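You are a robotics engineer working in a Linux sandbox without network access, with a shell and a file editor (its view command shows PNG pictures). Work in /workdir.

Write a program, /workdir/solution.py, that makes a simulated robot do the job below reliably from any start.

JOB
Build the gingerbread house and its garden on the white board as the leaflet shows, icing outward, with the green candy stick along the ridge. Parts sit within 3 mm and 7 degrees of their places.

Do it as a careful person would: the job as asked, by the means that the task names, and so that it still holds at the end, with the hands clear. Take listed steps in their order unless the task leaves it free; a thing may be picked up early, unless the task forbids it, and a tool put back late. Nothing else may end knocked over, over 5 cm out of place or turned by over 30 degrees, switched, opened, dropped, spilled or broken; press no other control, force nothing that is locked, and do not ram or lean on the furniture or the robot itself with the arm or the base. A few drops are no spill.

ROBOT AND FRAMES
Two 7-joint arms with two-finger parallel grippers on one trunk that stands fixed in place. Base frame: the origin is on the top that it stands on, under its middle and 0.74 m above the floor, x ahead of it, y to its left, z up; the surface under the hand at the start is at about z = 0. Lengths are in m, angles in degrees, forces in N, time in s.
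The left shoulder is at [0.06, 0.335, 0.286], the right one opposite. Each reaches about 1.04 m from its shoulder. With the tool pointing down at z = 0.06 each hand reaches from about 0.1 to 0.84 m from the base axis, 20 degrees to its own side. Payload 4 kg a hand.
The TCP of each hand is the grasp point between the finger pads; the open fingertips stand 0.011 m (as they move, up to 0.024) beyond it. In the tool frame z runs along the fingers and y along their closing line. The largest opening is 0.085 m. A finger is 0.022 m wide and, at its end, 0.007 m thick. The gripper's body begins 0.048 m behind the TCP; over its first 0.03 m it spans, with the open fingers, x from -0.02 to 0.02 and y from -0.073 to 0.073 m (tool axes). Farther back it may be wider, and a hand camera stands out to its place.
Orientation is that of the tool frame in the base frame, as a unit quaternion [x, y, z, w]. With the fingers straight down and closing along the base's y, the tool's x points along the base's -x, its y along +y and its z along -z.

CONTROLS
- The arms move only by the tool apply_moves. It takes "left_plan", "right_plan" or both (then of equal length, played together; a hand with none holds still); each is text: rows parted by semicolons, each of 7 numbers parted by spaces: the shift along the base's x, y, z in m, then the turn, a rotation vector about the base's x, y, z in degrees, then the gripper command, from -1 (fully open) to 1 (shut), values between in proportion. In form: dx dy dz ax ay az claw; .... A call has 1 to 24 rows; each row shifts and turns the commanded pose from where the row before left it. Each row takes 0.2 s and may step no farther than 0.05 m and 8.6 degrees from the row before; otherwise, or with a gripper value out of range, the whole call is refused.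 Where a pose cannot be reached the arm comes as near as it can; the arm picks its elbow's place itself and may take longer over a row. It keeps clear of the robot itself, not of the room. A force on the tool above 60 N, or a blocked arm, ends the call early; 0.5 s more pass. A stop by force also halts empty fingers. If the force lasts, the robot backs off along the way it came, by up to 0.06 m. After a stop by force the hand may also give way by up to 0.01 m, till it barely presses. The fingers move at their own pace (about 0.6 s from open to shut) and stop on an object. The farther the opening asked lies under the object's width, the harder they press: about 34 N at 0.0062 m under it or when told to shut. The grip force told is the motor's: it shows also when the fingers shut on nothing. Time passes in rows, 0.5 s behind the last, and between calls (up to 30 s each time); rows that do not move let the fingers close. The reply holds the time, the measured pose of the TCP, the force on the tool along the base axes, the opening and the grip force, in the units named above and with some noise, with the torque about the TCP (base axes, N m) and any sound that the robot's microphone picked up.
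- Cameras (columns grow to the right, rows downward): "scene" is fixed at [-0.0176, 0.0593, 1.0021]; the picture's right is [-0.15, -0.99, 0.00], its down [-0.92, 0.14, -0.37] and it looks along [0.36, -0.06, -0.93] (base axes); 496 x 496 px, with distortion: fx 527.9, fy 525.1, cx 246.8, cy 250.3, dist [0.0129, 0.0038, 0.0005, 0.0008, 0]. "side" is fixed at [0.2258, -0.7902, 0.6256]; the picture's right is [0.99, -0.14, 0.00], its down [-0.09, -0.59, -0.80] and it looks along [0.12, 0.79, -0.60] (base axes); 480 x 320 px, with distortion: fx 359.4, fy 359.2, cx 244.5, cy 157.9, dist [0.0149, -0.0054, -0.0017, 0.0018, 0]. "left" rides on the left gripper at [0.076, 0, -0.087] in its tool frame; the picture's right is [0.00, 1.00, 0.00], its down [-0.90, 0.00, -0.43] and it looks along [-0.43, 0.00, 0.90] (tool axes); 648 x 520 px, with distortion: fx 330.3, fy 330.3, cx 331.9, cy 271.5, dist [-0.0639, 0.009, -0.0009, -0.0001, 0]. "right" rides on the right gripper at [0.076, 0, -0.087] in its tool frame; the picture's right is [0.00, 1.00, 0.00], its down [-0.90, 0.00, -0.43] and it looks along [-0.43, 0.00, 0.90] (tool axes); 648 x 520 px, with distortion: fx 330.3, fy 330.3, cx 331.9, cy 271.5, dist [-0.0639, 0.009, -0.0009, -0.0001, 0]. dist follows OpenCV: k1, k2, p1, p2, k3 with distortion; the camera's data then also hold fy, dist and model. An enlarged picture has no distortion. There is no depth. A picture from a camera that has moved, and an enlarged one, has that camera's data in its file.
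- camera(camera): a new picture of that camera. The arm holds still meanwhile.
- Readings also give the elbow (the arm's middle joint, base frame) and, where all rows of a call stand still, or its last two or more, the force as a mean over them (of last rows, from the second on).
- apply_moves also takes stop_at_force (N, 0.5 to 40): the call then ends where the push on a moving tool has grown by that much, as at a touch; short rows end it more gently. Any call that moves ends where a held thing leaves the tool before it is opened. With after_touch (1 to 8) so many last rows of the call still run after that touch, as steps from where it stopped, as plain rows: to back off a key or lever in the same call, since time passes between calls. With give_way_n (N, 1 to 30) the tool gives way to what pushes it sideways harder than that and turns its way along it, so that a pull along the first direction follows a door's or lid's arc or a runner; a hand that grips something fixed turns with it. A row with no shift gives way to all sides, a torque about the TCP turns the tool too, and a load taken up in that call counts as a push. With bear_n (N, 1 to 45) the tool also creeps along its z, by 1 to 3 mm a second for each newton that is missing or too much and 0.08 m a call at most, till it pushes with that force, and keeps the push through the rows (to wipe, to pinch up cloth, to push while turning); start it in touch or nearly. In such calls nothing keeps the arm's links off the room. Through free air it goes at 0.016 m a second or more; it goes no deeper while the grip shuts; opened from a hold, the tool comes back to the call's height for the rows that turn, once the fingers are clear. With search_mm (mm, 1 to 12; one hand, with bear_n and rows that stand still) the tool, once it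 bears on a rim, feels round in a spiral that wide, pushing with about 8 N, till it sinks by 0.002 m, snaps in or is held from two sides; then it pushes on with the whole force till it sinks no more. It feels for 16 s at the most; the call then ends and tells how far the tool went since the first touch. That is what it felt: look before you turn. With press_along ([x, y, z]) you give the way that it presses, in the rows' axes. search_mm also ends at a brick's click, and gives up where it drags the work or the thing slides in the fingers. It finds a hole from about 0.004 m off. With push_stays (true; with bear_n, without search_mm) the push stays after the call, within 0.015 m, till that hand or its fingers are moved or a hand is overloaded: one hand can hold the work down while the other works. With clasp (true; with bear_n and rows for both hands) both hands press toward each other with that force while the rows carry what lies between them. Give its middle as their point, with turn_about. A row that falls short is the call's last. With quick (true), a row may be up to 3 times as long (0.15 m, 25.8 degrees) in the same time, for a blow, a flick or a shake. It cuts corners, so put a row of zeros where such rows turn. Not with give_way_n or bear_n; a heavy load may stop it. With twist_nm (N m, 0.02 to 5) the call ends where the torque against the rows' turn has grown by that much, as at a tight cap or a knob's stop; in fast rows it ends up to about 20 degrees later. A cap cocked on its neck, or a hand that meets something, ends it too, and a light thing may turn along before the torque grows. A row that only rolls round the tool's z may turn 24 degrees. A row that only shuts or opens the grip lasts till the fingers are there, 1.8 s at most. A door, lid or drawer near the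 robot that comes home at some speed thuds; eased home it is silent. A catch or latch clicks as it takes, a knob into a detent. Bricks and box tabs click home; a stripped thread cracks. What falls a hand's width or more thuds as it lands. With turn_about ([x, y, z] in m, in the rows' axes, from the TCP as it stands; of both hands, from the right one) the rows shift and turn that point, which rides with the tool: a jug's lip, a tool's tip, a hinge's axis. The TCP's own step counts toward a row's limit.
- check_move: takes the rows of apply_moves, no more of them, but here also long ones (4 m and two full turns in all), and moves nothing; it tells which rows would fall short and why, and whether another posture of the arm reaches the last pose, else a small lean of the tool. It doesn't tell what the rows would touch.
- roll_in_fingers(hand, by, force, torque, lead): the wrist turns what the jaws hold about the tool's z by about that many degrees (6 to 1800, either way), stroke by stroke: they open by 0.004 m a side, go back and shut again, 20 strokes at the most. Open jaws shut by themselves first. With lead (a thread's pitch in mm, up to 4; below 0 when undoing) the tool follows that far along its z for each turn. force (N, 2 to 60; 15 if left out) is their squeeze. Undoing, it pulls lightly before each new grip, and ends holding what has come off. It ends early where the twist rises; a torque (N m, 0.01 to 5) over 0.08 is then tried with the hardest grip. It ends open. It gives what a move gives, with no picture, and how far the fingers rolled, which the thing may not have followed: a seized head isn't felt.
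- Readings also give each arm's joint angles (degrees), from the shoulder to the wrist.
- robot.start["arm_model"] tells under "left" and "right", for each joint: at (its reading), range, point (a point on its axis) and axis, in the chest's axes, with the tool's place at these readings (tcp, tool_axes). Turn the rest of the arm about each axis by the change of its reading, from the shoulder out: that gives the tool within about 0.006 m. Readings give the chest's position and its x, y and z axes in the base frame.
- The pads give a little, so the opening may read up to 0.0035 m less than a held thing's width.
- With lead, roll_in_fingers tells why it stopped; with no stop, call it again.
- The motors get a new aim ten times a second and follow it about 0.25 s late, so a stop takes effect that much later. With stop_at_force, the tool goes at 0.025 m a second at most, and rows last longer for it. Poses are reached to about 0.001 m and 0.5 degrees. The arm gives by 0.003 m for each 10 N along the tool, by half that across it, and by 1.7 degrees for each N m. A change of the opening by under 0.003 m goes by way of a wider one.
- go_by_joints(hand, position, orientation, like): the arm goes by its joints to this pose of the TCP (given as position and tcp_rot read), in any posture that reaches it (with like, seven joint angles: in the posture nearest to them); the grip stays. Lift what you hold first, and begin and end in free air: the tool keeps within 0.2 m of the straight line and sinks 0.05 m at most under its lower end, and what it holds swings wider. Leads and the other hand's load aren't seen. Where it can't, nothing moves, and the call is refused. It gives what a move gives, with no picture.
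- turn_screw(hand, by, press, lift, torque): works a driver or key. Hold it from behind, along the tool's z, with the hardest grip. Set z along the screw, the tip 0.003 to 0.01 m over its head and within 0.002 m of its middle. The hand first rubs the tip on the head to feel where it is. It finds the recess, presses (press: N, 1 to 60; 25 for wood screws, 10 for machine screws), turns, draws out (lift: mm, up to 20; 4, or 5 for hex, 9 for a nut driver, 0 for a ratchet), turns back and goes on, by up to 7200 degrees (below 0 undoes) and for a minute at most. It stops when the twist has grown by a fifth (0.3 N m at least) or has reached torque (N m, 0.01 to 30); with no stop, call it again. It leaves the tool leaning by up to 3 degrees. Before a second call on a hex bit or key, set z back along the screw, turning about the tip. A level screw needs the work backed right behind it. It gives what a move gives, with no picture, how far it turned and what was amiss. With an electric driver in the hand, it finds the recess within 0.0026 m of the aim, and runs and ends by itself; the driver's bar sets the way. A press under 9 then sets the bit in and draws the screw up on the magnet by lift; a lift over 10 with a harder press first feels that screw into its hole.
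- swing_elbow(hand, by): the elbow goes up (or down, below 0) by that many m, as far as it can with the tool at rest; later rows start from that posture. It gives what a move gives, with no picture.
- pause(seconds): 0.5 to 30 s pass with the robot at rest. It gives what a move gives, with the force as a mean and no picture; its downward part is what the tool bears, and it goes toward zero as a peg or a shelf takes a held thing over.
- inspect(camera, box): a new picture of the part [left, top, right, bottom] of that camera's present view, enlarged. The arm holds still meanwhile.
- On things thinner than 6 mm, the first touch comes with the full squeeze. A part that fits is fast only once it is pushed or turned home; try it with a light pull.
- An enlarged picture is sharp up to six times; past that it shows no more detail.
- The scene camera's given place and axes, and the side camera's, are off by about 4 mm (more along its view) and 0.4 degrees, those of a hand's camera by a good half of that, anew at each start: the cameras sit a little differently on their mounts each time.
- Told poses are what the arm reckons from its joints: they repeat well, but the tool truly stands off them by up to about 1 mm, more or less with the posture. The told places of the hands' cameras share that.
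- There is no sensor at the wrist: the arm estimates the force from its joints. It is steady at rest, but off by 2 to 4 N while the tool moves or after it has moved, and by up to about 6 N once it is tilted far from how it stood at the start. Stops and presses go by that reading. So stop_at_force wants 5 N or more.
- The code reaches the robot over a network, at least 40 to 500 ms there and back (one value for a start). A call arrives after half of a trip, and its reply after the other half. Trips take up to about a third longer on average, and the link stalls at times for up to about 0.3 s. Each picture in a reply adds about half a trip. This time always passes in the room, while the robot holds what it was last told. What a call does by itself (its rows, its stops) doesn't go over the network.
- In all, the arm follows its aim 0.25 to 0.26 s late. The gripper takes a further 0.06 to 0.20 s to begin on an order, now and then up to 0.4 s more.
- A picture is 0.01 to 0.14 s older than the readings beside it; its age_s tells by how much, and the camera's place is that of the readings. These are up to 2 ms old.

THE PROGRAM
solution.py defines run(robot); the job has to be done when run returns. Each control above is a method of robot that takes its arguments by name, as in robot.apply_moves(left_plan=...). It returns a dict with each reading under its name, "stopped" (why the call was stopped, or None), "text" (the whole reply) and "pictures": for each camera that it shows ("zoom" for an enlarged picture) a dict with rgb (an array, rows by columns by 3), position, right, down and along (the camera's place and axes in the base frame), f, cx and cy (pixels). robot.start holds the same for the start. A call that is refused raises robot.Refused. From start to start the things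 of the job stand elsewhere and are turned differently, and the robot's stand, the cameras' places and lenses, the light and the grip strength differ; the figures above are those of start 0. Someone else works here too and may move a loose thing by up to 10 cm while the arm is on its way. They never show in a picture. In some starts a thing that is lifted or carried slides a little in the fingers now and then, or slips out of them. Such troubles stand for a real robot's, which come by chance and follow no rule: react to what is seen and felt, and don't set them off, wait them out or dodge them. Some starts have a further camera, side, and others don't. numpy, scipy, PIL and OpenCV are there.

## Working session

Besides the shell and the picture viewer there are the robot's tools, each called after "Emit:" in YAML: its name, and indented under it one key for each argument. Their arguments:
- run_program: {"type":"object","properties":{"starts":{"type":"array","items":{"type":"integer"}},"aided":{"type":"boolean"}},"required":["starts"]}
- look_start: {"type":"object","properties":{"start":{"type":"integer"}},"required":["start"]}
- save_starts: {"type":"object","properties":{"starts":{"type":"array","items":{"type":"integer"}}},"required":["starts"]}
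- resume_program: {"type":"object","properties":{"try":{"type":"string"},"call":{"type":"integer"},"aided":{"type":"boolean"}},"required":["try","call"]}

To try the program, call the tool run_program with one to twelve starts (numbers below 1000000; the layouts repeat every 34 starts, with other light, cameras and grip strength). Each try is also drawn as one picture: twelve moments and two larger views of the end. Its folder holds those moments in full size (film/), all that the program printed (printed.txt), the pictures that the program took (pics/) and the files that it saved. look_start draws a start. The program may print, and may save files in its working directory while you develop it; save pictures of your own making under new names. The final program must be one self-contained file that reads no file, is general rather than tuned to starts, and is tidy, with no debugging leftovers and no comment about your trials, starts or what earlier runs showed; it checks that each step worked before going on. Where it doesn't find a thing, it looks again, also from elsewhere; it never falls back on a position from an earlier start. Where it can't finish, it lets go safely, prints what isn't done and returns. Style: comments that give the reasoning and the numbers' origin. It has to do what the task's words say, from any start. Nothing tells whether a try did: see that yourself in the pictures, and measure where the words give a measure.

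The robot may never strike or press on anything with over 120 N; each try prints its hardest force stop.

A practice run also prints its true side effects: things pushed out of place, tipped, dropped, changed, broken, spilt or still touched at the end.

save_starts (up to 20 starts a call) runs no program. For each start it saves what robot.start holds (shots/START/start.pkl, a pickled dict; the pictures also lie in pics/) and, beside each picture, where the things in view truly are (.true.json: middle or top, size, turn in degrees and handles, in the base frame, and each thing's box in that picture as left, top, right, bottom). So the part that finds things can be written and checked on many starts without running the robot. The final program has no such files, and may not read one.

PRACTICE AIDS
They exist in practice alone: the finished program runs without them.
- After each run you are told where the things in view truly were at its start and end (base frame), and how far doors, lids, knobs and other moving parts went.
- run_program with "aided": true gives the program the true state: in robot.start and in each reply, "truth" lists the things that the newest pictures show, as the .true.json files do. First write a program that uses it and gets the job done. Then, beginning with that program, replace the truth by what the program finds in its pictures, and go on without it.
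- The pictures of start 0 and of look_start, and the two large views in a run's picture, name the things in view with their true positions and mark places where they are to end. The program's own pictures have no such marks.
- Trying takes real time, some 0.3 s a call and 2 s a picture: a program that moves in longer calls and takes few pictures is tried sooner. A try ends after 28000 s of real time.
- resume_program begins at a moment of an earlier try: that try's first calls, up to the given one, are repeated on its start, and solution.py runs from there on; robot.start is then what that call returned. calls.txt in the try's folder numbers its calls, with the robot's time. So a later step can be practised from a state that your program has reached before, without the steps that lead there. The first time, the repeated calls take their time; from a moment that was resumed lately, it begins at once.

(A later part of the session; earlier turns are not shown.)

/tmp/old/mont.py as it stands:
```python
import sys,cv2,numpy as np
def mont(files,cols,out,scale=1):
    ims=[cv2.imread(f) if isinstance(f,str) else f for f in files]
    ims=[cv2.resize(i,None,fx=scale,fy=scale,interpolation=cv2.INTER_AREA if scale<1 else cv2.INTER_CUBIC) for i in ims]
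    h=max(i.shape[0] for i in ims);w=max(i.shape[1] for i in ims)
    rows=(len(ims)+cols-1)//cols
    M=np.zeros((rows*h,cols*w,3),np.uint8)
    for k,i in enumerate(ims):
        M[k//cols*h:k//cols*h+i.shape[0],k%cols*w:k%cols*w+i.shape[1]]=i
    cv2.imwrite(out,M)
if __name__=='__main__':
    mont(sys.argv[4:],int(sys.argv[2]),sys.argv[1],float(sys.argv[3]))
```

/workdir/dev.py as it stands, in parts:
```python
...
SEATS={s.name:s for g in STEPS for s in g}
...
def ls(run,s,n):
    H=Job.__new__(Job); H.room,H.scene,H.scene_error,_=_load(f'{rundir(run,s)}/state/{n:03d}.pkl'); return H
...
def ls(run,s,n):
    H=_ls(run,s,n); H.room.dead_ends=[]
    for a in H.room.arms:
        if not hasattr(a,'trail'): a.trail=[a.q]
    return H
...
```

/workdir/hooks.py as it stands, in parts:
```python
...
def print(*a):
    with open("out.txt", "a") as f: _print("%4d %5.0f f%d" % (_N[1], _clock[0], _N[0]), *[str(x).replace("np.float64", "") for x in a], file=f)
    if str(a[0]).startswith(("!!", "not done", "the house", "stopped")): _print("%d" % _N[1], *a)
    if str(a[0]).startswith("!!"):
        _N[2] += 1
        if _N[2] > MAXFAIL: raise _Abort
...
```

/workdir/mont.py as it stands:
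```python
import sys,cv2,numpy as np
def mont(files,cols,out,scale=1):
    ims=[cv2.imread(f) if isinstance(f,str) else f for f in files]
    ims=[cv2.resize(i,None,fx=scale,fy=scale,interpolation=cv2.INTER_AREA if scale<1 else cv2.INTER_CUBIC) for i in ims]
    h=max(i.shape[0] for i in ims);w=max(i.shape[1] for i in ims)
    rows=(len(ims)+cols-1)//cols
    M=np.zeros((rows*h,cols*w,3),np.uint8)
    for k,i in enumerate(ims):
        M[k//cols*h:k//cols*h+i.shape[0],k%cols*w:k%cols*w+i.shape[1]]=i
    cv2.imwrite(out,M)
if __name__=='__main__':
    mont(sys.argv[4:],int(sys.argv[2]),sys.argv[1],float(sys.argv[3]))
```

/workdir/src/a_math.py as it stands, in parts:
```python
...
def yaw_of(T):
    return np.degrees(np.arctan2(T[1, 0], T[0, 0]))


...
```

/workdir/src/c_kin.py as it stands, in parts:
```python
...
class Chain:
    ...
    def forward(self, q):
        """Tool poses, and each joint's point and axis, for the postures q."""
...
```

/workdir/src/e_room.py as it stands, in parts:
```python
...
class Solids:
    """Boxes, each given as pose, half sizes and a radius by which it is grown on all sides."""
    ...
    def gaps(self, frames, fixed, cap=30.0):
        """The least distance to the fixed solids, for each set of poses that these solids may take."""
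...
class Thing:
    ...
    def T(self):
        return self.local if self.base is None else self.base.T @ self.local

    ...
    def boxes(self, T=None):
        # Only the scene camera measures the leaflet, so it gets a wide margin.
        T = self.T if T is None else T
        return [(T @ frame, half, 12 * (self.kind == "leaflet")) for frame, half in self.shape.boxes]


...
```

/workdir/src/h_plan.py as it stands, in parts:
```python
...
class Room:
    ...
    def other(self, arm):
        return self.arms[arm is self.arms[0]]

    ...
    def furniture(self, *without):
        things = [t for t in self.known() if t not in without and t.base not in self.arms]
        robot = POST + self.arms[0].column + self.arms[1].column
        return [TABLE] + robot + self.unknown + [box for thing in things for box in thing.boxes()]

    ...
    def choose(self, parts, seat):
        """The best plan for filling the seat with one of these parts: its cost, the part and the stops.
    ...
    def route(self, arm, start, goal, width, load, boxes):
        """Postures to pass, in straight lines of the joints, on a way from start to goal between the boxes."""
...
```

```bash
cd /workdir && grep -n -A32 "^421 check_move" runs/039_start356/log.txt | cut -c1-330 | head -80; sed -n 418,426p runs/039_start356/calls.txt | cut -c1-1800; ls runs/039_start356/state; cat dev.py
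```

```text
6008:421 check_move {'left_plan': '-0.00404 -0.02305 -0.00310 1.58999 -0.09516 -3.87482 0.70353;-0.00781 -0.04543 -0.00603 3.43701 -0.58923 -8.20974 0.70353;-0.00374 -0.02299 -0.00311 1.91549 -0.52904 -4.50342 0.70353;-0.00658 -0.04662 -0.00676 4.36951 -1.65405 -10.07366 0.70353;-0.00236 -0.02309 -0.00375 2.46919 -1.17
6009- -> every row is in reach
6010-422 apply_moves {'left_plan': '-0.00404 -0.02305 -0.00310 1.58999 -0.09516 -3.87482 0.70353;-0.00395 -0.02270 -0.00301 1.66133 -0.22411 -3.99879 0.70353;-0.00386 -0.02273 -0.00302 1.77115 -0.36584 -4.21279 0.70353;-0.00374 -0.02299 -0.00311 1.91549 -0.52904 -4.50342 0.70353;-0.00351 -0.02326 -0.00327 2.08704 -0.718
6011- -> clock: 907.8
6012-left_position: [0.4231, -0.3676, 0.1019]
6013-left_tcp_rot: [0.882, -0.439, 0.166, 0.049]
6014-left_ft_force: [-3.7, 1.3, 0.4]
6015-left_torque: [-0.1, -0.37, -0.09]
6016-left_gripper_width: 0.0125
6017-left_grasp_force: 0.0
6018-left_joint angles: [71.7, 65.6, 22.7, 38.5, -15.3, 59.4, -6.6]
6019-left_elbow: [0.1859, -0.033, 0.458]
6020-right_position: [0.0134, -0.6056, 0.4491]
6021-right_tcp_rot: [-0.645, 0.764, -0.002, 0.001]
6022-right_ft_force: [-2.1, -1.3, 1.4]
6023-right_torque: [0.39, -0.4, -0.06]
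6024-right_gripper_width: 0.03
6025-right_grasp_force: 0.2
6026-right_joint angles: [9.7, 11.8, 129.2, 85.8, -9.5, 101.5, 18.5]
6027-right_elbow: [0.1522, -0.3301, 0.6971]
6028-left joints allow a turn about the tool's z of: [200.0, -180.0]
6029-chest position: [-0.0002, -0.0, 0.2856]
6030-chest axes: [[1.0, 0.0, 0.0], [0.0, 1.0, 0.0], [0.0, 0.0, 1.0]]
6031-423 apply_moves {'left_plan': '-0.01675 -0.00206 0.00156 1.66758 0.73215 -3.29265 0.70353;-0.01847 -0.00154 0.00247 1.82728 0.80297 -3.72046 0.70353;-0.02122 -0.00077 0.00385 2.09045 0.92707 -4.40668 0.70353;-0.02349 0.00047 0.00562 2.31090 1.04826 -5.06598 0.70353;-0.02404 0.00206 0.00737 2.37377 1.12175 -5.42390 
6032- -> clock: 910.4
6033-left_position: [0.2389, -0.3478, 0.1624]
6034-left_tcp_rot: [-0.669, 0.743, 0.0, 0.002]
6035-left_ft_force: [0.6, 1.0, 0.3]
6036-left_torque: [-0.08, 0.1, -0.2]
6037-left_gripper_width: 0.0125
6038-left_grasp_force: 0.0
6039-left_joint angles: [77.1, 67.1, 12.7, 18.9, -11.4, 94.6, 23.0]
6040-left_elbow: [0.1519, -0.0469, 0.4489]
418 899.2 s apply_moves
419 901.0 s apply_moves
420 901.1 s camera
421 902.4 s check_move
422 907.8 s apply_moves
423 910.4 s apply_moves
424 911.4 s apply_moves
425 911.5 s camera
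426 912.0 s check_move
029.pkl
049.pkl
074.pkl
100.pkl
123.pkl
141.pkl
220.pkl
281.pkl
290.pkl
357.pkl
377.pkl
399.pkl
420.pkl
425.pkl
445.pkl
465.pkl
483.pkl
501.pkl
518.pkl
536.pkl
551.pkl
563.pkl
import glob,pickle,time,json,sys
for _f in sorted(glob.glob('/workdir/src/*.py')): exec(compile(open(_f).read(),_f,'exec'))
np.set_printoptions(precision=2,suppress=True,linewidth=200)
def overlay(fit,k=0,scale=2,flip=False):
    e=fit.edges[k]; im=cv2.resize(e.view.rgb[:,:,::-1].astype(np.uint8),None,fx=scale,fy=scale,interpolation=cv2.INTER_CUBIC)
    m,w=fit.matches[k]
    for p,ww,d in zip(e.pixels,w,e.distinct):
        c=((0,255,0) if ww>0.12 else (0,0,255)) if d else ((255,255,0) if ww>0.12 else (255,0,255))
        cv2.circle(im,tuple(np.round(((p+.5)*scale-.5)*16).astype(int)),int(8*scale),c,-1,cv2.LINE_AA,4)
    return np.ascontiguousarray(im[::-1,::-1]) if flip else im
def tool(st,h): return pose(Rotation.from_quat(st[h+'_tcp_rot']).as_matrix(),1000*np.array(st[h+'_position']))
from mont import mont
def start(s): return pickle.load(open(f'/workdir/shots/{s}/start.pkl','rb'))
def truth_list(s):
    out={}
    for f in glob.glob(f'/workdir/shots/{s}/pics/*.true.json'):
        for t in json.load(open(f))['things']: out[(t['name'],tuple(t['centre']))]=t
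    return list(out.values())
def truth(things):
    """poses of board, racks, lollipop"""
    by={}
    for t in things: by.setdefault(t['name'],[]).append(t)
    c=lambda t:1000*np.array(t['centre'])
    R={}
    if 'slotted house board' in by: t=by['slotted house board'][0]; R['board']=flat(*c(t)[:2],t['yaw'],20)
    for n,off in (('gingerbread door gable',(0,23)),('gingerbread window gable',(0,-23))):
        if n in by: t=by[n][0]; R['large rack']=flat(*c(t)[:2],t['yaw'],22)@shift(*off)
    for n,off in (('gingerbread door piece',(30,115)),('pointed tree half',(30,-69)),('tabbed tree half',(30,-23))):
        if n in by: t=by[n][0]; R['small rack']=flat(*c(t)[:2],t['yaw'],22)@shift(*off)
    if 'lollipop' in by: R['lolli']=by['lollipop'][0]
    return R
def lolli_pose(t):
    c=1000*np.array(t['centre'])
    if t['tilt']<30 or t['tilt']>150: return shift(*c)@turn(x=180)@shift(z=-40)
    a=np.radians(t['yaw']-90); z=vec(np.cos(a)*.988,np.sin(a)*.988,.156)
    return level(pose(np.c_[z,z,z],c-40*z))
def true_room(s):
    S=start(s); R=truth(truth_list(s)); room=Room(S); room.unknown=[]
    for k in ('board','large rack','small rack'): room.things[k]=Thing(k,R[k])
    room.things['leaflet']=Thing('leaflet',pickle.load(open('/workdir/leaflets.pkl','rb'))[s])
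    for k,pl in RACK_PLACES.items(): room.parts+=[Thing(n,T,room.things[k],rack_seat(k,n,T)) for n,T in pl]
    if 'lolli' in R: room.parts.append(Thing('lollipop',lolli_pose(R['lolli'])))
    for a in room.arms: a.q=a.parked.copy(); a.T=a.chain.forward(a.q)[0][0]
    return room
def sub(p,*pairs):
    p='/workdir/src/'+p; s=open(p).read()
    for a,b in pairs:
        assert s.count(a)==1,(p,s.count(a),a); s=s.replace(a,b)
    open(p,'w').write(s)
import types as _types
_m=_types.ModuleType('sol'); sys.modules['sol']=_m
for _c in (Room,Arm,Thing,Shape,View,Chain,Seat): setattr(_m,_c.__name__,_c)
def load_fit(run,n):
    room,views,loose,widths,k=pickle.load(open(glob.glob(f'/workdir/runs/{run:03d}_*/fits/{n:03d}.pkl')[0],'rb'))
    for v in views: v.rgb=v.rgb.astype(np.float32)
    H=Job.__new__(Job); H.room=room
    return H,views,loose,widths,k
def load_room(run,s,n):
    room,views,loose,widths,k=pickle.load(open(f'/workdir/runs/{run:03d}_start{s}/fits/{n:03d}.pkl','rb'))
    for v in views: v.rgb=v.rgb.astype(np.float32)
    for t in list(room.things.values())+room.parts: t.shape=SHAPES[t.kind]
    H=Job.__new__(Job); H.room=room
    return H,views,loose,widths,k
SEATS={s.name:s for g in STEPS for s in g}

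_named = {**{("shape", k): v for k, v in SHAPES.items()}, **{("seat", s.name): s for g in STEPS for s in g}}
def _load(path):
    p = pickle.Unpickler(open(path, "rb")); p.persistent_load = _named.get; return p.load()
View.__setstate__ = lambda v, d: v.__dict__.update(d, rgb=d["rgb"].astype(np.float32))
def rundir(run,s=None): return glob.glob(f'/workdir/runs/{run:03d}_start{"*" if s is None else s}')[0]
def lf(run,s,n):
    room,views,loose,widths,*rest=_load(f'{rundir(run,s)}/fits/{n:03d}.pkl')
    if not hasattr(room,'unknown'): room.unknown=[]
    if not hasattr(room,'backdrop'): room.backdrop=Room(start(s%34)).backdrop
    for t in list(room.things.values())+room.parts: t.shape=SHAPES[t.kind]
    H=Job.__new__(Job); H.room=room
    return H,views,loose,widths,rest
def ls(run,s,n):
    H=Job.__new__(Job); H.room,H.scene,H.scene_error,_=_load(f'{rundir(run,s)}/state/{n:03d}.pkl'); return H
_ls=ls
def ls(run,s,n):
    H=_ls(run,s,n); H.room.dead_ends=[]
    for a in H.room.arms:
        if not hasattr(a,'trail'): a.trail=[a.q]
    return H
Thing.astray=False
```

```bash
cd /workdir && export OMP_NUM_THREADS=1 && cat > t96.py <<'E'
from dev import *
H=ls(39,356,420); room=H.room
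seat=SEATS['right roof']
for p in room.parts: print(p.kind,p.T[:3,3].round(),getattr(p.base,'kind',p.base),p.lost,p.done)
print({k:(t.T[:3,3].round(),round(yaw_of(t.T))) for k,t in room.things.items()})
cost,part,stops=room.choose([p for p in room.parts if p.kind=='roof' and not p.done],seat)
arm=stops[0].arm; print(arm.name,arm.q,stops[0].before,arm.width)
o=room.other(arm)
way=room.route(arm,arm.q,stops[0].before,arm.width,None,room.furniture()+o.boxes(o.q))
print(way)
fixed=Solids(room.furniture())
for a,b in zip(way,way[1:]):
    q=np.linspace(a,b,21); T=arm.chain.forward(q)[0]; g=arm.gaps(q,fixed,arm.width)
    for t,gg in zip(T,g): print(t[:3,3].round(),t[:3,2].round(2),round(gg,1))
E
python t96.py; cat src/c_kin.py | sed -n 1,82p | head -5; grep -n "class Solids" -A62 src/*.py | cut -d- -f3-
```

```text
wall [ 328. -142.   20.] board False True
wall [ 248. -142.   20.] board False True
door gable [287. -97.  20.] board False True
window gable [ 288. -187.   20.] board False True
roof [ 238. -348.   11.] large rack False False
roof [ 354. -142.   63.] board False True
door [ 36. -29.  10.] None False False
fence [226. 135.  22.] small rack False False
fence [180. 135.  22.] small rack False False
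tabbed tree [ 178. -152.   20.] board False True
pointed tree [ 178. -152.   20.] board False True
cane [207. 210.   5.] small rack False False
cane [147. 210.   5.] small rack False False
stick [ 87. 210.   5.] small rack False False
lollipop [70. 24.  3.] None False False
{'board': (array([ 263., -117.,   20.]), -180), 'large rack': (array([ 306., -355.,   22.]), 84), 'small rack': (array([157., 165.,  23.]), 90), 'leaflet': (array([ -65., -149.,    3.]), 91)}
left [123.6  33.5  44.2 130.8 -73.6 -18.5 -93. ] [75.19 67.3   0.07 18.42 -0.06 94.39 20.85] 12.5
[[123.6   33.5   44.2  130.8  -73.6  -18.5  -93.  ]
 [ 71.46  65.57  21.41  38.21 -13.79  59.45  -7.24]
 [ 75.19  67.3    0.07  18.42  -0.06  94.39  20.85]]
[ 250. -113.  165.] [ 0.64 -0.41 -0.65] 11.1
[ 244. -151.  160.] [ 0.6  -0.44 -0.67] 4.5
[ 238. -186.  155.] [ 0.55 -0.48 -0.68] -0.4
[ 232. -218.  151.] [ 0.51 -0.5  -0.7 ] -3.6
[ 228. -248.  146.] [ 0.46 -0.52 -0.72] -5.3
[ 226. -275.  142.] [ 0.42 -0.54 -0.73] -11.7
[ 224. -299.  138.] [ 0.38 -0.55 -0.75] -15.0
[ 225. -320.  133.] [ 0.34 -0.55 -0.77] -14.2
[ 227. -338.  129.] [ 0.3  -0.54 -0.78] -9.4
[ 231. -354.  124.] [ 0.27 -0.53 -0.8 ] -4.6
[ 238. -367.  120.] [ 0.25 -0.52 -0.82] -8.0
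[ 247. -378.  116.] [ 0.23 -0.5  -0.83] -0.1
[ 258. -386.  112.] [ 0.21 -0.48 -0.85] 6.1
[ 271. -392.  109.] [ 0.2  -0.46 -0.87] 16.3
[ 287. -396.  106.] [ 0.2  -0.43 -0.88] 27.0
[ 304. -397.  103.] [ 0.19 -0.4  -0.89] 30.0
[ 324. -396.  101.] [ 0.2  -0.37 -0.91] 30.0
[ 346. -392.  100.] [ 0.21 -0.34 -0.92] 30.0
[ 370. -387.  100.] [ 0.22 -0.3  -0.93] 30.0
[ 395. -379.  100.] [ 0.23 -0.27 -0.94] 30.0
[ 422. -368.  102.] [ 0.25 -0.23 -0.94] 30.0
[ 422. -368.  102.] [ 0.25 -0.23 -0.94] 30.0
[ 410. -370.  103.] [ 0.23 -0.22 -0.95] 30.0
[ 399. -371.  104.] [ 0.22 -0.21 -0.95] 30.0
[ 388. -372.  105.] [ 0.2  -0.2  -0.96] 30.0
[ 377. -372.  107.] [ 0.18 -0.19 -0.96] 30.0
[ 367. -372.  109.] [ 0.17 -0.18 -0.97] 30.0
[ 357. -373.  111.] [ 0.16 -0.17 -0.97] 30.0
[ 347. -372.  114.] [ 0.14 -0.16 -0.98] 30.0
[ 337. -372.  117.] [ 0.13 -0.15 -0.98] 30.0
[ 327. -371.  119.] [ 0.12 -0.13 -0.98] 30.0
[ 318. -370.  122.] [ 0.1  -0.12 -0.99] 30.0
[ 309. -369.  126.] [ 0.09 -0.11 -0.99] 30.0
[ 300. -367.  129.] [ 0.08 -0.1  -0.99] 30.0
[ 291. -366.  133.] [ 0.07 -0.09 -0.99] 30.0
[ 283. -364.  137.] [ 0.06 -0.07 -1.  ] 28.3
[ 275. -362.  140.] [ 0.05 -0.06 -1.  ] 24.9
[ 267. -359.  144.] [ 0.04 -0.05 -1.  ] 22.3
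[ 259. -357.  149.] [ 0.03 -0.04 -1.  ] 22.8
[ 252. -354.  153.] [ 0.02 -0.02 -1.  ] 26.6
[ 245. -351.  157.] [ 0.01 -0.01 -1.  ] 30.0
[ 238. -348.  162.] [-0.  0. -1.] 30.0
# ---------------------------------------------------------------- the arms' kinematics

class Chain:
    """One arm, from robot.start["arm_model"]. Every method works on a whole batch."""

src/e_room.py:3:class Solids:
    """Boxes, each given as pose, half sizes and a radius by which it is grown on all sides."""

    def __init__(self, boxes):
        self.T, self.half, self.radius = (np.array(column, float) for column in zip(*boxes))

    def gaps(self, frames, fixed, cap=30.0):
        """The least distance to the fixed solids, for each set of poses that these solids may take."""
        frames = frames.reshape(-1, 4, 4)
        own = np.arange(len(frames)) % len(self.T)
        bounds = (np.linalg.norm(self.half, axis=1) + self.radius)[own] + cap
        # Only pairs count in which the ball around one box comes near the other box.
        centres = inv(fixed.T)[:, :3].astype(np.float32) @ frames[:, :, 3].T.astype(np.float32)
        outside = np.maximum(np.abs(centres) - fixed.half[..., None].astype(np.float32), 0)
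        j, i = np.nonzero(np.sqrt((outside * outside).sum(1)) < fixed.radius[:, None] + bounds)
        R, t = fixed.T[j, :3, :3].transpose(0, 2, 1) @ frames[i, :3, :3], centres[j, :, i]
        a, b = fixed.half[j], self.half[own[i]]

        # Two boxes are at least as far apart as their shadows on any axis. The best axis is a face's
        # normal, the cross of two edges, or the line between the nearest corners.
        near = t
        for _ in range(3):
            inner = np.clip(((np.clip(near, -a, a) - t)[:, None] @ R)[:, 0], -b, b)
            near = t + (R @ inner[..., None])[..., 0]
        mine, theirs = R.transpose(0, 2, 1), np.broadcast_to(np.eye(3), R.shape)
        crosses = np.cross(theirs[:, :, None], mine[:, None]).reshape(-1, 9, 3)
        axes = unit(np.concatenate([theirs, mine, crosses, (near - np.clip(near, -a, a))[:, None]], 1) + 1e-9)
        between = np.abs(axes @ t[..., None]) - np.abs(axes) @ a[..., None] - np.abs(axes @ R) @ b[..., None]
        least = np.full(len(frames) // len(self.T), cap)
        np.minimum.at(least, i // len(self.T), between.max((1, 2)) - fixed.radius[j] - self.radius[own[i]])
        return least

    def crossed(self, starts, ends):
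        """Whether each of these straight lines passes through one of the solids."""
        a, b = (np.einsum("nji,nmj->nmi", self.T[:, :3, :3], p - self.T[:, None, :3, 3]) for p in (starts, ends))
        half = (self.half + self.radius[:, None])[:, None]
        parts = (np.stack([-half, half]) - a) / (b - a + 1e-9)
        return (parts.min(0).max(2).clip(0) < parts.max(0).min(2).clip(None, 1)).any(0)


def span(low, high, radius=0.0, T=np.eye(4)):
    return T @ shift(*np.add(low, high) / 2), np.subtract(high, low) / 2, radius


HAND_CAMERA = shift(75.7, 0, -86.7) @ turn(z=90) @ turn(x=-25.5)  # its told place in the tool frame


def gripper_boxes(width):
    """The gripper in its tool frame, as measured in pictures; the margins grow towards the wrist."""
    inner, tip = width / 2, finger_tip(width)
    boxes = [span((-20, -38, -80), (20, 38, -47), 2),        # palm
             span((-20, -25, -125), (20, 25, -100), 22),     # body
             span((-60, -20, -122), (-30, 20, -78), 4),      # plug
             span((57, -22, -120), (99, 22, -75), 5),        # camera
             span((-20, -25, -165), (60, 25, -140), 25),     # wrist flange
             span((0, 0, -310), (0, 0, -170), 56)]           # wrist
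    for side in (np.eye(4), turn(z=180)):
        boxes += [span((-11, inner, tip - 37.5), (11, inner + 7, tip - 3), 0, side),
                  span((-8.5, inner, tip - 3), (8.5, inner + 7, tip), 0, side),
                  span((-7.5, inner + 6.5, tip - 45), (7.5, inner + 13, tip - 6.5), 0.3, side),
                  span((-7.5, inner + 6.5, tip - 56), (7.5, inner + 31, tip - 39), 1, side),
                  span((-7.5, 30, -90), (7.5, 66, np.interp(width, (0, 85), (-55, -78))), 2, side)]
        for frame, length, half in finger_links(width):
```

```bash
cd /workdir && export OMP_NUM_THREADS=1 && cat >> t96.py <<'E'
boxes=room.furniture()+o.boxes(o.q); n=len(room.furniture())
for q in (arm.q,stops[0].before):
    print([(j,round(arm.gaps(q[None],Solids([b]),arm.width)[0],1)) for j,b in enumerate(boxes) if arm.gaps(q[None],Solids([b]),arm.width)[0]<20],n,len(boxes))
print(o.q,o.parked)
E
python t96.py | tail -3; sed -n 64,117p src/e_room.py; cat src/g_kit.py
```

```text
[(3, np.float64(11.1))] 55 77
[(75, np.float64(-34.9))] 55 77
[  9.7  11.8 129.2  85.8  -9.5 101.5  18.5] [-100.     -4.04   -0.     84.12    0.01   99.91   -0.01]
                  span((-7.5, 30, -90), (7.5, 66, np.interp(width, (0, 85), (-55, -78))), 2, side)]
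        for frame, length, half in finger_links(width):
            boxes.append(span((-half, -6, -6), (half, 6, length + 6), 1, side @ frame))
    return boxes


def gripper_shape(width):
    """A gripper as the other hand's camera sees it; it only hides things."""
    shape = Shape()
    for T, half, radius in gripper_boxes(width):
        shape.block(-half - radius, half + radius, "dark", T)
    return shape.finish()


class Thing:
    """A shape whose pose is given on its base: a rack, the board, a hand, or none for the table."""

    def __init__(self, kind, local, base=None, seat=None):
        self.kind, self.shape, self.local, self.base = kind, SHAPES[kind], local, base
        self.seat, self.done, self.lost = seat, False, False
        self.slid = False  # it has moved in the fingers, and has to be measured anew
        self.false_alarms = 0  # how often in a row that measurement found it unmoved
        self.misses = 0  # how often it has missed its seat
        self.astray = False  # it was lost once, and may lie awkwardly
        self.scale = np.ones(3)

    @property
    def T(self):
        return self.local if self.base is None else self.base.T @ self.local

    def put(self, T, base=None):
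        self.local, self.base = T if base is None else inv(base.T) @ T, base

    def squash(self, axis, factor):
        """Gingerbread gives in a grip, and stays narrower after a hard one."""
        if factor < self.scale[axis] - 0.01:
            self.scale[axis] = factor
            self.shape = SHAPES[self.kind].scaled(self.scale)

    def lose(self):
        """Its pose now only tells where it was last."""
        self.put(self.T)
        self.seat, self.done, self.lost, self.astray, self.slid = None, False, True, True, False

    def boxes(self, T=None):
        # Only the scene camera measures the leaflet, so it gets a wide margin.
        T = self.T if T is None else T
        return [(T @ frame, half, 12 * (self.kind == "leaflet")) for frame, half in self.shape.boxes]


TABLE = span((-2000, -2000, -100), (2000, 2000, 0))
# The camera post between the arms: its foot, its bracket, and its pole that leans back by 8 degrees.
POST = [span((-20, -20, 0), (20, 20, 15), 40), span((-70, -27, 0), (73, 27, 105), 3),
        span((0, 0, 110), (0, 0, 750), 28, shift(-15) @ turn(y=-8))]
# ---------------------------------------------------------------- where the parts go, and how they can be held

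ROUND = ("stick", "lollipop")  # their turn about their own axis means nothing
# How the candy lies on a level surface; the lollipop rests on its head and the end of its stick.
LYING = {"stick": [shift(65, 0, 5.5) @ turn(y=-90)], "lollipop": [shift(40, 0, 2.5) @ turn(y=-81)],
         "cane": [shift(50, 0, 4) @ turn(y=-90) @ turn(z=roll) for roll in (90, -90)]}
FLAT = [shift(z=PLATE) @ turn(x=angle) for angle in (90, -90)]  # and a plate


class Seat:
    """A place for a part on a base (None: the table): its poses there (more than one if it is symmetric),
    for how many mm it is guided on its way in, and that way. releases tell how far off its place it may
    be let go, to settle by its own weight; the first is the best."""

    def __init__(self, name, kind, poses, depth, way=(0, 0, -1), releases=(np.eye(4),), base="board"):
        self.name, self.kind, self.poses, self.depth = name, kind, poses, depth
        self.way, self.releases, self.base = vec(*way), releases, base
        self.hole = kind in LYING and depth > 10


def spun(T, count):
    return [T @ turn(z=360 * k / count) for k in range(count)]


HOUSE = shift(-25, 25)  # the middle of the house on the board
HOLE_DEPTH = 15
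HOVER = 22  # a part is lined up this far before the point where its seat begins to guide it
HALF_IN = (np.eye(4), shift(z=5))  # a plate that is half way in its slot drops home by itself


def roof_seat(name, yaw):
    # The lugs are centred 54 mm down the slope, and the holes 36.7 mm over the roof's lower edge.
    slope = HOUSE @ turn(z=yaw) @ SLOPE
    lying = pose(vec((0, 0, -1), (1, 0, 0), (0, -1, 0)), (54 + 36.7, 0, PLATE))
    # Once the other roof is on, the lower finger has to stay above that one. The roof is then let go resting on
    # the gables' eaves, 79.2 mm down the slope, with its upper edge raised and the lugs half way in its holes.
    raised = slope @ shift(79.2 - 0.6) @ turn(y=12.5) @ shift(-79.2) @ inv(slope)
    return Seat(name, "roof", [slope @ lying], 10, -slope[:3, 2], (np.eye(4), raised))


# The stick lies in the groove between the roofs' upper edges, where there is no room for the fingers.
RIDGE = [HOUSE @ flat(0, 0, yaw, 111.5) @ turn(y=-90) @ shift(z=-65) for yaw in (90, -90)]

# The leaflet's steps in their order, in the board's frame; the front of the house looks along -y.
STEPS = [
    [Seat("left wall", "wall", [flat(-65, 25, -90)], 10), Seat("right wall", "wall", [flat(15, 25, 90)], 10)],
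    [Seat("window gable", "window gable", [flat(-25, 70, 180)], 59),
     Seat("door gable", "door gable", [flat(-25, -20, 0)], 59)],
    [Seat("door", "door", [flat(-25, -30, 0)], 10, releases=HALF_IN)],
    [Seat("tabbed tree half", "tabbed tree", spun(shift(85, 35), 2), 10)],
    [Seat("pointed tree half", "pointed tree", spun(flat(85, 35, 90), 2), 62)],
    [roof_seat("left roof", 180), roof_seat("right roof", 0)],
    [Seat("candy stick", "stick", RIDGE, 2, releases=[shift(z=4.5)])],
    [Seat("left fence", "fence", spun(shift(-79, -82), 2), 10),
     Seat("right fence", "fence", spun(shift(29, -82), 2), 10)],
    [Seat("left cane", "cane", [flat(-55, -58, 180, -HOLE_DEPTH)], HOLE_DEPTH),
     Seat("right cane", "cane", [flat(5, -58, 0, -HOLE_DEPTH)], HOLE_DEPTH),
     Seat("lollipop", "lollipop", spun(shift(95, -60, -HOLE_DEPTH), 12), HOLE_DEPTH)],
]


def rack_seat(rack, kind, T):
    return Seat(f"its place in the {rack}", kind, [T], 18 if kind in LYING else 11, base=rack)


def openings_for(kind):
    """The slots and holes in which a part of this kind can stand."""
    corners, seats = SHAPES[kind].corners, []
    bottom = corners[:, 2].min()
    foot = np.abs(corners[corners[:, 2] < bottom + 5, 0]).max()
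    for base in SLOTS:
        if kind in LYING:
            depth = HOLE_DEPTH if base == "board" else 18
            seats += [Seat(f"a hole of the {base}", kind, spun(shift(x, y, -depth), 8), depth, base=base)
                      for x, y, radius in HOLES[base] if 0 < radius - foot < 1]
        else:
            seats += [Seat(f"a slot of the {base}", kind, spun(flat(x, y, yaw, 0 if bottom < -5 else -11), 2), 11,
                           releases=HALF_IN, base=base) for x, y, yaw, half in SLOTS[base] if half > foot]
    return seats


class Grasp:
    """The tool's pose in a part's frame, the part's width there, and how much less it is liked than the best."""

    def __init__(self, T, width, cost):
        self.T, self.width, self.cost = T, width, cost

    def opening(self, picking):
        return min(self.width + (6 if not picking else 20 if self.width > 31 else 11), 85)


def grasps(middle, closing, angle, width, cost, beyond=10):
    """Fingers closing along the part's x or y, leaning by angle from its z, with their tips this far
    beyond middle. The camera can be on either side."""
    lean = turn(y=angle) if closing == "y" else turn(x=angle) @ turn(z=90)
    T = shift(*middle) @ lean @ DOWN @ shift(z=beyond - finger_tip(width))
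    return [Grasp(T @ turn(z=yaw), width, cost) for yaw in (0, 180)]


def fan(middle, closing, angles, width, cost=0.0, beyond=10):
    """Upright is best: the arm reaches that most easily, and the pads then square the part's weight."""
    return [g for a in angles for g in grasps(middle, closing, a, width, cost + abs(a) / 50, beyond)]


def fallen(z, width, angles=(45, 60, 90), gaps=(1, 2.2), half=PLATE, T=np.eye(4), cost=1.5):
    """Grasps across a part that lies flat and is twice half thick. The fingers end gaps over the ground, at
    this z of the part."""
    found = []
    for angle, side, gap in itertools.product(angles, (1, -1), gaps):
        c, s = np.cos(np.radians(angle)), np.sin(np.radians(angle))
        found += grasps((0, 0, z - 14 * c), "x", angle * side, width, cost + gap, (half - gap - 8.5 * abs(c)) / s)
    return [Grasp(T @ g.T, width, g.cost) for g in found]


def kit_grasps():
    leans, thick = (0, 15, -15, 30, -30, 45, -45, 60, -60), 2 * PLATE
    gables = fan((0, 0, 85), "y", leans, thick)
    for side in (1, -1):
        gables += fan((15 * side, 0, 72), "y", (30 * side, 45 * side, 60 * side), thick, 0.2)
    # No finger fits between the door and its gable, so the door goes in held by its two side edges.
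    doors = fan((0, 0, 33), "y", leans, thick) + fan((0, 0, 22), "x", (0, -15, -30, -45), 32, 0.5, 4)
    for angle, z in ((15, 7), (17, 7), (22, 8), (30, 10)):
        # The pads' nearest corners end 2.2 mm before the gable, which hides the door from a camera on its side.
        before, over = grasps((0, 4.5 - 11 * np.cos(np.radians(angle)), z), "x", angle, 32, angle / 50, 0)
        over.cost += 2
        doors += [before, over]
    # The fingers must not reach the roofs beside the stick: their lowest corner is 5 mm under its axis.
    sticks = []
    for angle in (35, 45, 55, 70, 90):
        c, s = np.cos(np.radians(angle)), np.sin(np.radians(angle))
        sticks += grasps((0, 0, 78), "y", angle, 11, abs(angle - 50) / 40, (5 - 11 * c) / s)
    # A lollipop's thin stick gets the full squeeze, which can crack it, so the head is taken where there is room.
    # With the pads 4 mm off the head's middle, one finger can come down right beside the stick.
    # The fingers stay 1.5 mm over the table that it lies on.
    lollipops = []
    for angle, (twist, off) in itertools.product((30, 45, 60, 75, 90, 105, 120, 135),
                                                 ((0, 0), (35, 0), (-35, 0), (52, 4), (-52, 4))):
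        over, under = (Grasp(shift(z=67) @ turn(x=twist) @ g.T, 26, 1.5 + abs(twist) / 70 + off / 4)
                       for g in grasps(apply(turn(y=angle), vec(-off, 0, 0)), "y", angle, 26, 0, 5))
        over.cost += 0.7 * (twist != 0 or angle < 60)  # the head or a finger then hides the stick from the camera
        lollipops += [over, under]
    for angle, z, beyond in ((45, 31, 1), (52, 35, 2), (60, 38, 3), (68, 40, 4.5), (80, 41, 6), (120, 35, 6), (150, 20, 6)):
        lollipops += grasps((0, 0, z), "y", angle, 5, 12 + abs(angle - 60) / 30, beyond)
    # The roof leaves no room for a finger behind a cane, so it goes in held across its hook. The pads then
    # reach only 6 mm past its middle, which keeps them 8 mm from the roof.
    canes = fan((10, 0, 70), "y", leans, 8) + fan((0, 0, 33), "y", (-60, -80), 8, 0, 3)
    for side in (1, -1):
        for angle, beyond in ((5, 8), (10, 8), (20, 8), (30, 7), (45, 6)):
            middle = apply(shift(11, 0, 63.5) @ turn(x=angle * side), vec(0, -5 * side, 0))
            across = grasps(middle, "x", angle * side, 30.4, 0.3 + angle / 50, beyond)
            # Taken askew, it can be got out again when its hook has come to point at the roof.
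            canes += across + [Grasp(shift(11) @ turn(z=twist) @ shift(-11) @ g.T, 29.8, g.cost + 4)
                               for g in across for twist in (11, -11) if 10 <= angle <= 30]
        # These leave 1.2 mm between the fingers and a table that the cane lies on.
        for (x, z, width, cost), (angle, beyond) in itertools.product(((11, 63, 30.4, 1.8), (0, 24, 8, 4)),
                                                                      ((45, -4.8), (60, -1.7), (90, 2.8))):
            canes += grasps((x, 0, z), "x", angle * side, width, cost, beyond)
    return {
        # Off its middle, a wall leaves room for the knuckles beside the peak of the gable behind it.
        # One that has fallen is spanned from its tab to its top, and then passed to the other hand.
        "wall": ([g for x in (0, 26, -26) for g in fan((x, 0, 49), "y", leans, thick, abs(x) / 80)]
                 + [g for x in (10, -10) for g in fallen(0, 69, [90], T=shift(x, 0, 24.5) @ turn(y=90))]),
        "door gable": gables, "window gable": gables, "door": doors + fallen(18, 32),
        "roof": fan((0, 0, 76), "y", leans + (24, -24), thick),
        "stick": sticks, "lollipop": lollipops,
        # Off its middle, a fence leaves room for the fingers' links beside the roof.
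        "fence": ([g for x, z in ((0, 22), (14, 26), (-14, 26)) for g in fan((x, 0, z), "y", leans, thick, abs(x) / 40)]
                  + fan((0, 0, 22), "x", (0, 20, -20, 35, -35), 56, 1.8, 8) + fallen(13, 56)),
        "tabbed tree": fan((0, 0, 48), "y", leans, thick) + fallen(25, 49.4),
        # The fingers come down onto the other half, which is 62 mm high.
        "pointed tree": (fan((0, 0, 64), "y", (0,), thick, 0, 0) + fan((0, 0, 65.5), "y", (15, -15), thick, 0.2, 0)
                         + fan((0, 0, 67.5), "y", (30, -30), thick, 0.4, 0) + fallen(25, 49.4)),
        "cane": canes,
    }


def rescue_grasps():
    """Further grasps, from all sides, for a part that has fallen among other things."""
    angles = (25, 45, 65, 90, 115, 135, 155)
    return {"cane": ([g for z in (5, 15, 25, 35, 45) for g in fallen(z, 8, angles, [1.2], 4, cost=4)]
                     + fallen(66, 30.4, (25, 115, 135), [1.2], 4, shift(11), 4)),
            "stick": [g for z in (6, 25, 45, 65, 85, 105, 124) for g in fallen(z, 11, angles, [1.2], 5.5, turn(z=90), 4)],
            "door": [g for z in (6, 26) for g in fallen(z, 32, angles, [1], cost=4)] + fallen(0, 56, [90], T=shift(z=18) @ turn(y=90), cost=4),
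            "fence": fallen(13, 56, (25, 115, 135, 155), [1], cost=4) + fallen(0, 44, angles, [1], T=shift(z=12) @ turn(y=90), cost=4),
            "tabbed tree": fallen(0, 72, [90], T=shift(z=26) @ turn(y=90), cost=4) + fallen(25, 49.4, (115, 135), cost=4),
            "wall": [g for x in (10, -10) for g in fallen(0, 69, (55, 125), T=shift(x, 0, 24.5) @ turn(y=90), cost=4)],
            "door gable": [g for x in (34.5, -34.5) for g in fallen(15, 43, [90], T=shift(x), cost=4)]}


GRASPS, RESCUES = kit_grasps(), rescue_grasps()
```

```bash
cd /workdir && awk '$1>=455 && $1<=484' runs/039_start356/out.txt | cut -c1-200; python - <<'E'
import cv2,numpy as np
ims=[cv2.imread(f'/workdir/runs/039_start356/fits/{n:03d}.jpg') for n in (694,697,698,701)]
ims=[cv2.resize(i,(700,560)) for i in ims]
cv2.imwrite('/workdir/m.png',np.vstack([np.hstack(ims[:2]),np.hstack(ims[2:])]))
E
```

```text
 457   991 f695   refit small rack 1.0 1022 [ 3.4  6.9 -4.9  0.   0.1 -0.4]
 457   991 f695 plan right roof 3.4 [('leave', 'right', 'right roof')] 6.6 [ 0.  0. -1.] [ 0.  0. 67.]
 463  1006 f696   refit large rack 0.93 1817 [-0.7 -1.5 -0.6  0.2 -0.1  0. ]
 463  1006 f697   refit large rack 0.92 1813 [ 0.1  0.  -0.1  0.1  0.1  0. ]
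 463  1006 f698   refit roof 0.38 269 [-0.1  0.1 -0.  -0.3 -0.  -0.1]
 464  1010 f698  at [ -1.6   0.  -21.1  -0.3   0.3  -0. ]
 465  1012 f698 !! right roof: the fingers didn't get there: stopped in row 11 (right hand): the force on the tool changed by as much as was asked; the commanded pose now lies on the row's line, as fa
 470  1018 f698 over board 0.91 0.91 [4. 0.]
 470  1018 f698 over large rack 0.87 0.89 [2. 0.]
 470  1018 f698 over small rack 0.95 0.95 [9. 0.]
 470  1018 f698 over leaflet 1.0 0.24 [55.  1.]
 474  1032 f699   refit small rack 1.0 1029 [ 3.7  7.3 -4.9 -0.   0.2 -0.4]
 474  1032 f699 plan right roof 3.7 [('leave', 'right', 'right roof')] 6.6 [ 0.  0. -1.] [ 0.  0. 67.]
 481  1051 f700   refit large rack 0.98 1795 [ 0.4 -0.8 -0.2 -0.3  0.2  0. ]
 481  1051 f701   refit large rack 0.98 1791 [-0.1  0.  -0.1 -0.2 -0.1  0. ]
 481  1051 f702   refit roof 0.38 269 [ 0.   0.  -0.   0.4 -0.   0. ]
 482  1054 f702  at [ -1.    0.1 -21.5  -0.2   0.2   0. ]
 483  1056 f702 !! right roof: the fingers didn't get there: stopped in row 11 (right hand): the force on the tool changed by as much as was asked; the commanded pose now lies on the row's line, as fa
```

View /workdir/m.png

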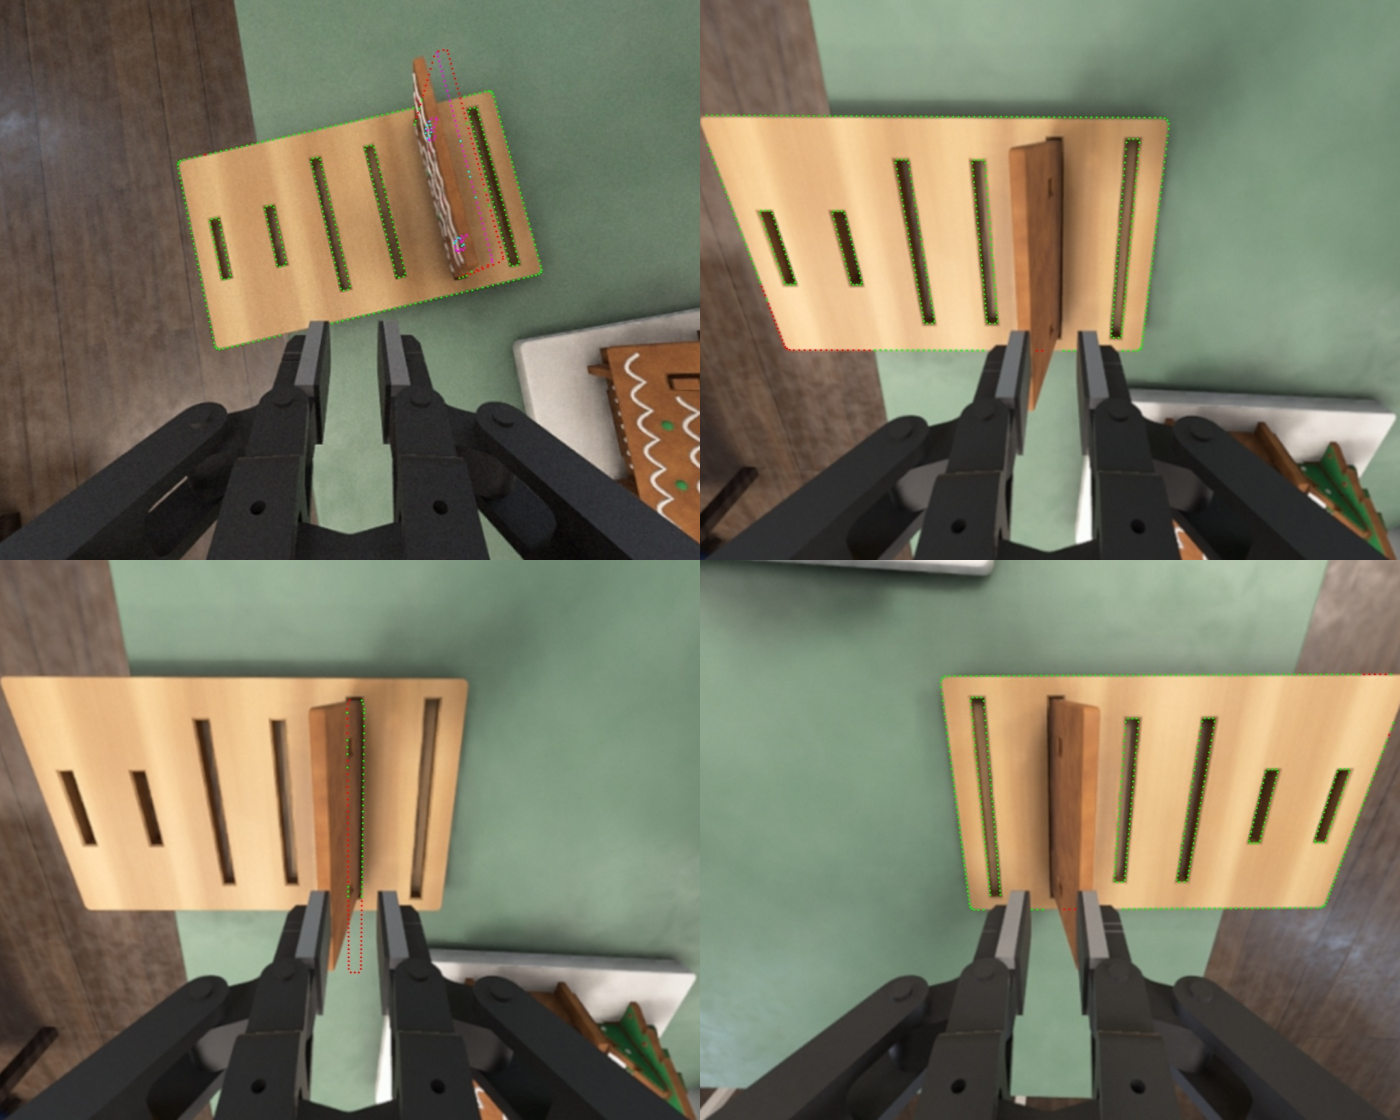

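```bash
cd /workdir && awk '$1>=195 && $1<=246' runs/039_start352/out.txt | cut -c1-200; echo; awk '$1>=133 && $1<=153 || $1>=385' runs/039_start346/out.txt | grep -v "over \|refit" | cut -c1-200; echo; awk '$1>=108' runs/039_start362/out.txt | grep -v "refit" | cut -c1-200
```

```text
 195   377 f66  at [-0.3 -0.5  0.1  0.2 -0.  -0. ]
 196   378 f66  grip 6.6 6.2 6.8 1.9
 198   380 f66  grip 6.6 6.2 6.8 2.3
 201   386 f66 FORCED DROP tabbed tree [406. -62.  97.]
 205   390 f67   refit tabbed tree 0.18 142 [ 2.8  0.   2.5  0.  -0.2  0. ]
 205   390 f67 !! tabbed tree half: it slipped out of the fingers
 211   401 f67 over board 0.96 0.96 [2. 0.]
 211   401 f67 over large rack 0.91 0.91 [4. 1.]
 211   401 f67 over small rack 0.96 0.96 [4. 0.]
 211   401 f67 over leaflet 1.0 1.0 [2. 0.]
 212   401 f67  strays [((0.6), array([413., -61.,  15.])), ((1.9), array([307.,  10.,  15.])), (2.5, array([419., -15.,  30.]))]
 219   423 f68   refit board 0.95 771 [ 0.8 -0.8  0.1 -0.2 -0.  -0.1]
 219   423 f69   refit board 0.93 780 [ 0.6  0.7  0.5  0.1 -0.1 -0. ]
 219   423 f69  tries tabbed tree []
 219   423 f85  tries tabbed tree [0.9  0.9  0.55 0.9  0.52 0.9  0.9  0.9 ]
 219   423 f145  tries tabbed tree [0.23 0.19 0.18 0.16 0.18 0.13 0.   0.15 0.13 0.   0.21 0.16 0.17 0.11 0.16 0.19 0.   0.   0.22 0.16 0.15 0.15 0.1  0.24 0.17 0.17 0.13 0.14 0.14 0.21]
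 219   423 f145  made out tabbed tree 0.9 [406. -60.  28.] [-0.01  0.01  1.  ]
 219   423 f145 plan tabbed tree half 0.2 [('leave', 'left', 'tabbed tree half')] 6.6 [ 0.  0. -1.] [ 0.  0. 39.]
 223   450 f146   refit board 0.97 772 [-0.3 -1.1  0.3 -0.2  0.2  0. ]
 223   450 f147   refit board 0.97 779 [ 0. -0.  0.  0.  0. -0.]
 223   450 f148   refit tabbed tree 1.0 160 [-0.3  0.2 -0.  -0.2  0.2 -0. ]
 225   456 f148  at [ 0.8 -0.6 -0.1 -0.   0.   0.3]
 226   457 f148  grip 6.6 6.2 7.1 0.0
 228   459 f148  grip 6.6 6.2 6.8 2.2
 230   461 f148  grip 6.6 6.2 6.8 3.8
 235   467 f149   fingers [  0.53 163.02]
 235   467 f150   refit tabbed tree 1.0 379 [ 0.  -0.  -1.9  0.   0.3  0.1]
 235   467 f151   refit tabbed tree 1.0 379 [ 0.  -0.  -1.9  0.1  0.3  0.1]
 235   467 f152   refit tabbed tree 1.0 379 [ 0.  -0.1  0.   0.1  0.   0.1]
 235   467 f153   refit tabbed tree 1.0 381 [ 0.  -0.  -0.   0.   0.1  0.1]
 240   476 f154   fingers [  0.56 178.5 ]
 240   476 f155   refit tabbed tree 1.0 369 [ 0.5  0.1 -1.9 -0.1  0.3  0.1]
 240   476 f156   refit tabbed tree 1.0 367 [ 0.5  0.2 -2.  -0.2  0.4  0.1]
 240   476 f157   refit tabbed tree 1.0 369 [ 0.   0.1  0.  -0.2  0.   0.1]
 240   476 f158   refit tabbed tree 1.0 369 [-0.1  0.  -0.  -0.1 -0.1  0. ]
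 245   485 f159   fingers [  0.47 158.83]
 245   485 f160   refit tabbed tree 1.0 429 [ 0.3  0.  -2.   0.   0.6  0.1]
 245   485 f161   refit tabbed tree 1.0 430 [ 0.2 -0.  -1.9  0.1  0.4  0.1]
 245   485 f162   refit tabbed tree 1.0 430 [-0.  -0.1  0.   0.1  0.   0.1]
 245   485 f163   refit tabbed tree 1.0 427 [ 0.1 -0.  -0.1  0.   0.2  0.1]
 245   485 f163 !! tabbed tree half: it can't be made out in the fingers

 134   260 f48 FORCED DROP door [119. -18. 105.]
 138   263 f49 !! door: it slipped out of the fingers
 145   274 f49  strays [((0.7), array([ 82., -44.,  15.])), ((1.2), array([329.,  22.,  15.])), (2.5, array([126.,  53.,  30.]))]
 152   297 f51  tries door []
 152   297 f75  tries door [0.91 0.65 0.59 0.85 0.79 0.59 0.9  0.54 0.89 0.66 0.54 0.9 ]
 152   297 f135  tries door [0.15 0.15 0.25 0.36 0.33 0.32 0.29 0.19 0.2  0.32 0.24 0.45 0.3  0.36 0.37 0.29 0.3  0.2  0.34 0.37 0.38 0.31 0.22 0.25 0.29 0.23 0.33 0.33 0.32 0.35]
 152   297 f135  made out door 0.91 [ 94. -33.  14.] [-1.    0.04  0.02]
 152   297 f135 !! door: no arm can take it to its place
 152   297 f135 plan tabbed tree half 0.4 [('leave', 'left', 'tabbed tree half')] 6.6 [ 0.  0. -1.] [ 0.  0. 39.]
 388   740 f225   fingers [  0.99 148.33]
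 388   740 f230  measured [-0.3 -0.2  0.3  0.7  0.3  0.5]
 388   740 f230 plan lollipop 0.5 [('leave', 'left', 'lollipop')] 24.0 [-0.71 -0.01 -0.71] [-3. -0. 64.]
 390   746 f230 FORCED DROP lollipop [211. 127. 103.]
 393   749 f230 !! lollipop: it slipped out of the fingers
 400   759 f231 lollipop [196. 302.  13.] 0.15 [ 0.27 -0.95  0.15] [-0.5 -0.1 -0.1  0.2 -0.1 -2. ] [  0.75 216.38]
 400   759 f231  strays [((1.1), array([196., 302.,  15.])), (2.5, array([202., 135.,  30.])), (0, array([188., 328.,   9.]))]
 409   789 f233  tries lollipop []
 409   789 f259  tries lollipop [1. 1. 1. 1. 1. 1. 1. 1. 1. 1. 1. 1. 1.]
 409   789 f259  made out lollipop 1.0 [179. 370.   3.] [-0.27 -0.95  0.16]
 409   789 f259 !! lollipop: no arm can take it to its place
 413   811 f259 not done: door, lollipop
 413   811 f259 real 1311 cpu 103

 108   220 f49  grip 6.6 6.2 6.8 5.0
 111   225 f49 FORCED DROP door gable [166. 161. 177.]
 115   229 f50 !! door gable: it slipped out of the fingers
 119   239 f50 over board 1.0 1.0 [6. 1.]
 119   239 f50 over large rack 0.9 0.9 [4. 1.]
 119   239 f50 over small rack 0.8 0.79 [0. 0.]
 119   239 f50 over leaflet 1.0 1.0 [2. 0.]
 120   239 f50  strays [((0.6), array([217., 164.,  15.])), ((2.0), array([78., 45., 15.])), (2.5, array([248.,  82.,  30.]))]
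 128   263 f52  tries door gable []
 128   263 f76  tries door gable [0.44 0.45 0.45 0.32 0.   0.51 0.   0.39 0.   0.34 0.   0.41]
 128   263 f136  tries door gable [0.   0.3  0.   0.   0.43 0.33 0.35 0.45 0.45 0.4  0.39 0.47 0.23 0.   0.35 0.48 0.46 0.35 0.35 0.   0.32 0.28 0.33 0.43 0.33 0.   0.   0.41 0.34 0.48]
 128   263 f136  made out door gable 0.51 [188. 143.  92.] [-0.58 -0.02 -0.81]
 135   303 f138  tries door gable []
 135   303 f156  tries door gable [0.92 0.92 0.92 0.92 0.92 0.92 0.92 0.92 0.92]
 135   303 f216  tries door gable [0.26 0.3  0.29 0.28 0.92 0.92 0.16 0.23 0.21 0.21 0.17 0.26 0.1  0.14 0.13 0.17 0.21 0.16 0.31 0.13 0.1  0.19 0.21 0.29 0.29 0.18 0.57 0.58 0.31 0.16]
 135   303 f216  made out door gable 0.92 [39. 16. 60.] [ 0.2   0.83 -0.52]
 135   303 f216 !! door gable: no arm can take it to its place
 138   338 f216 not done: door gable, door, tabbed tree half, pointed tree half, left roof, right roof, candy stick, left fence, right fence, left cane, right cane, lollipop
 138   338 f216 real 638 cpu 83
```

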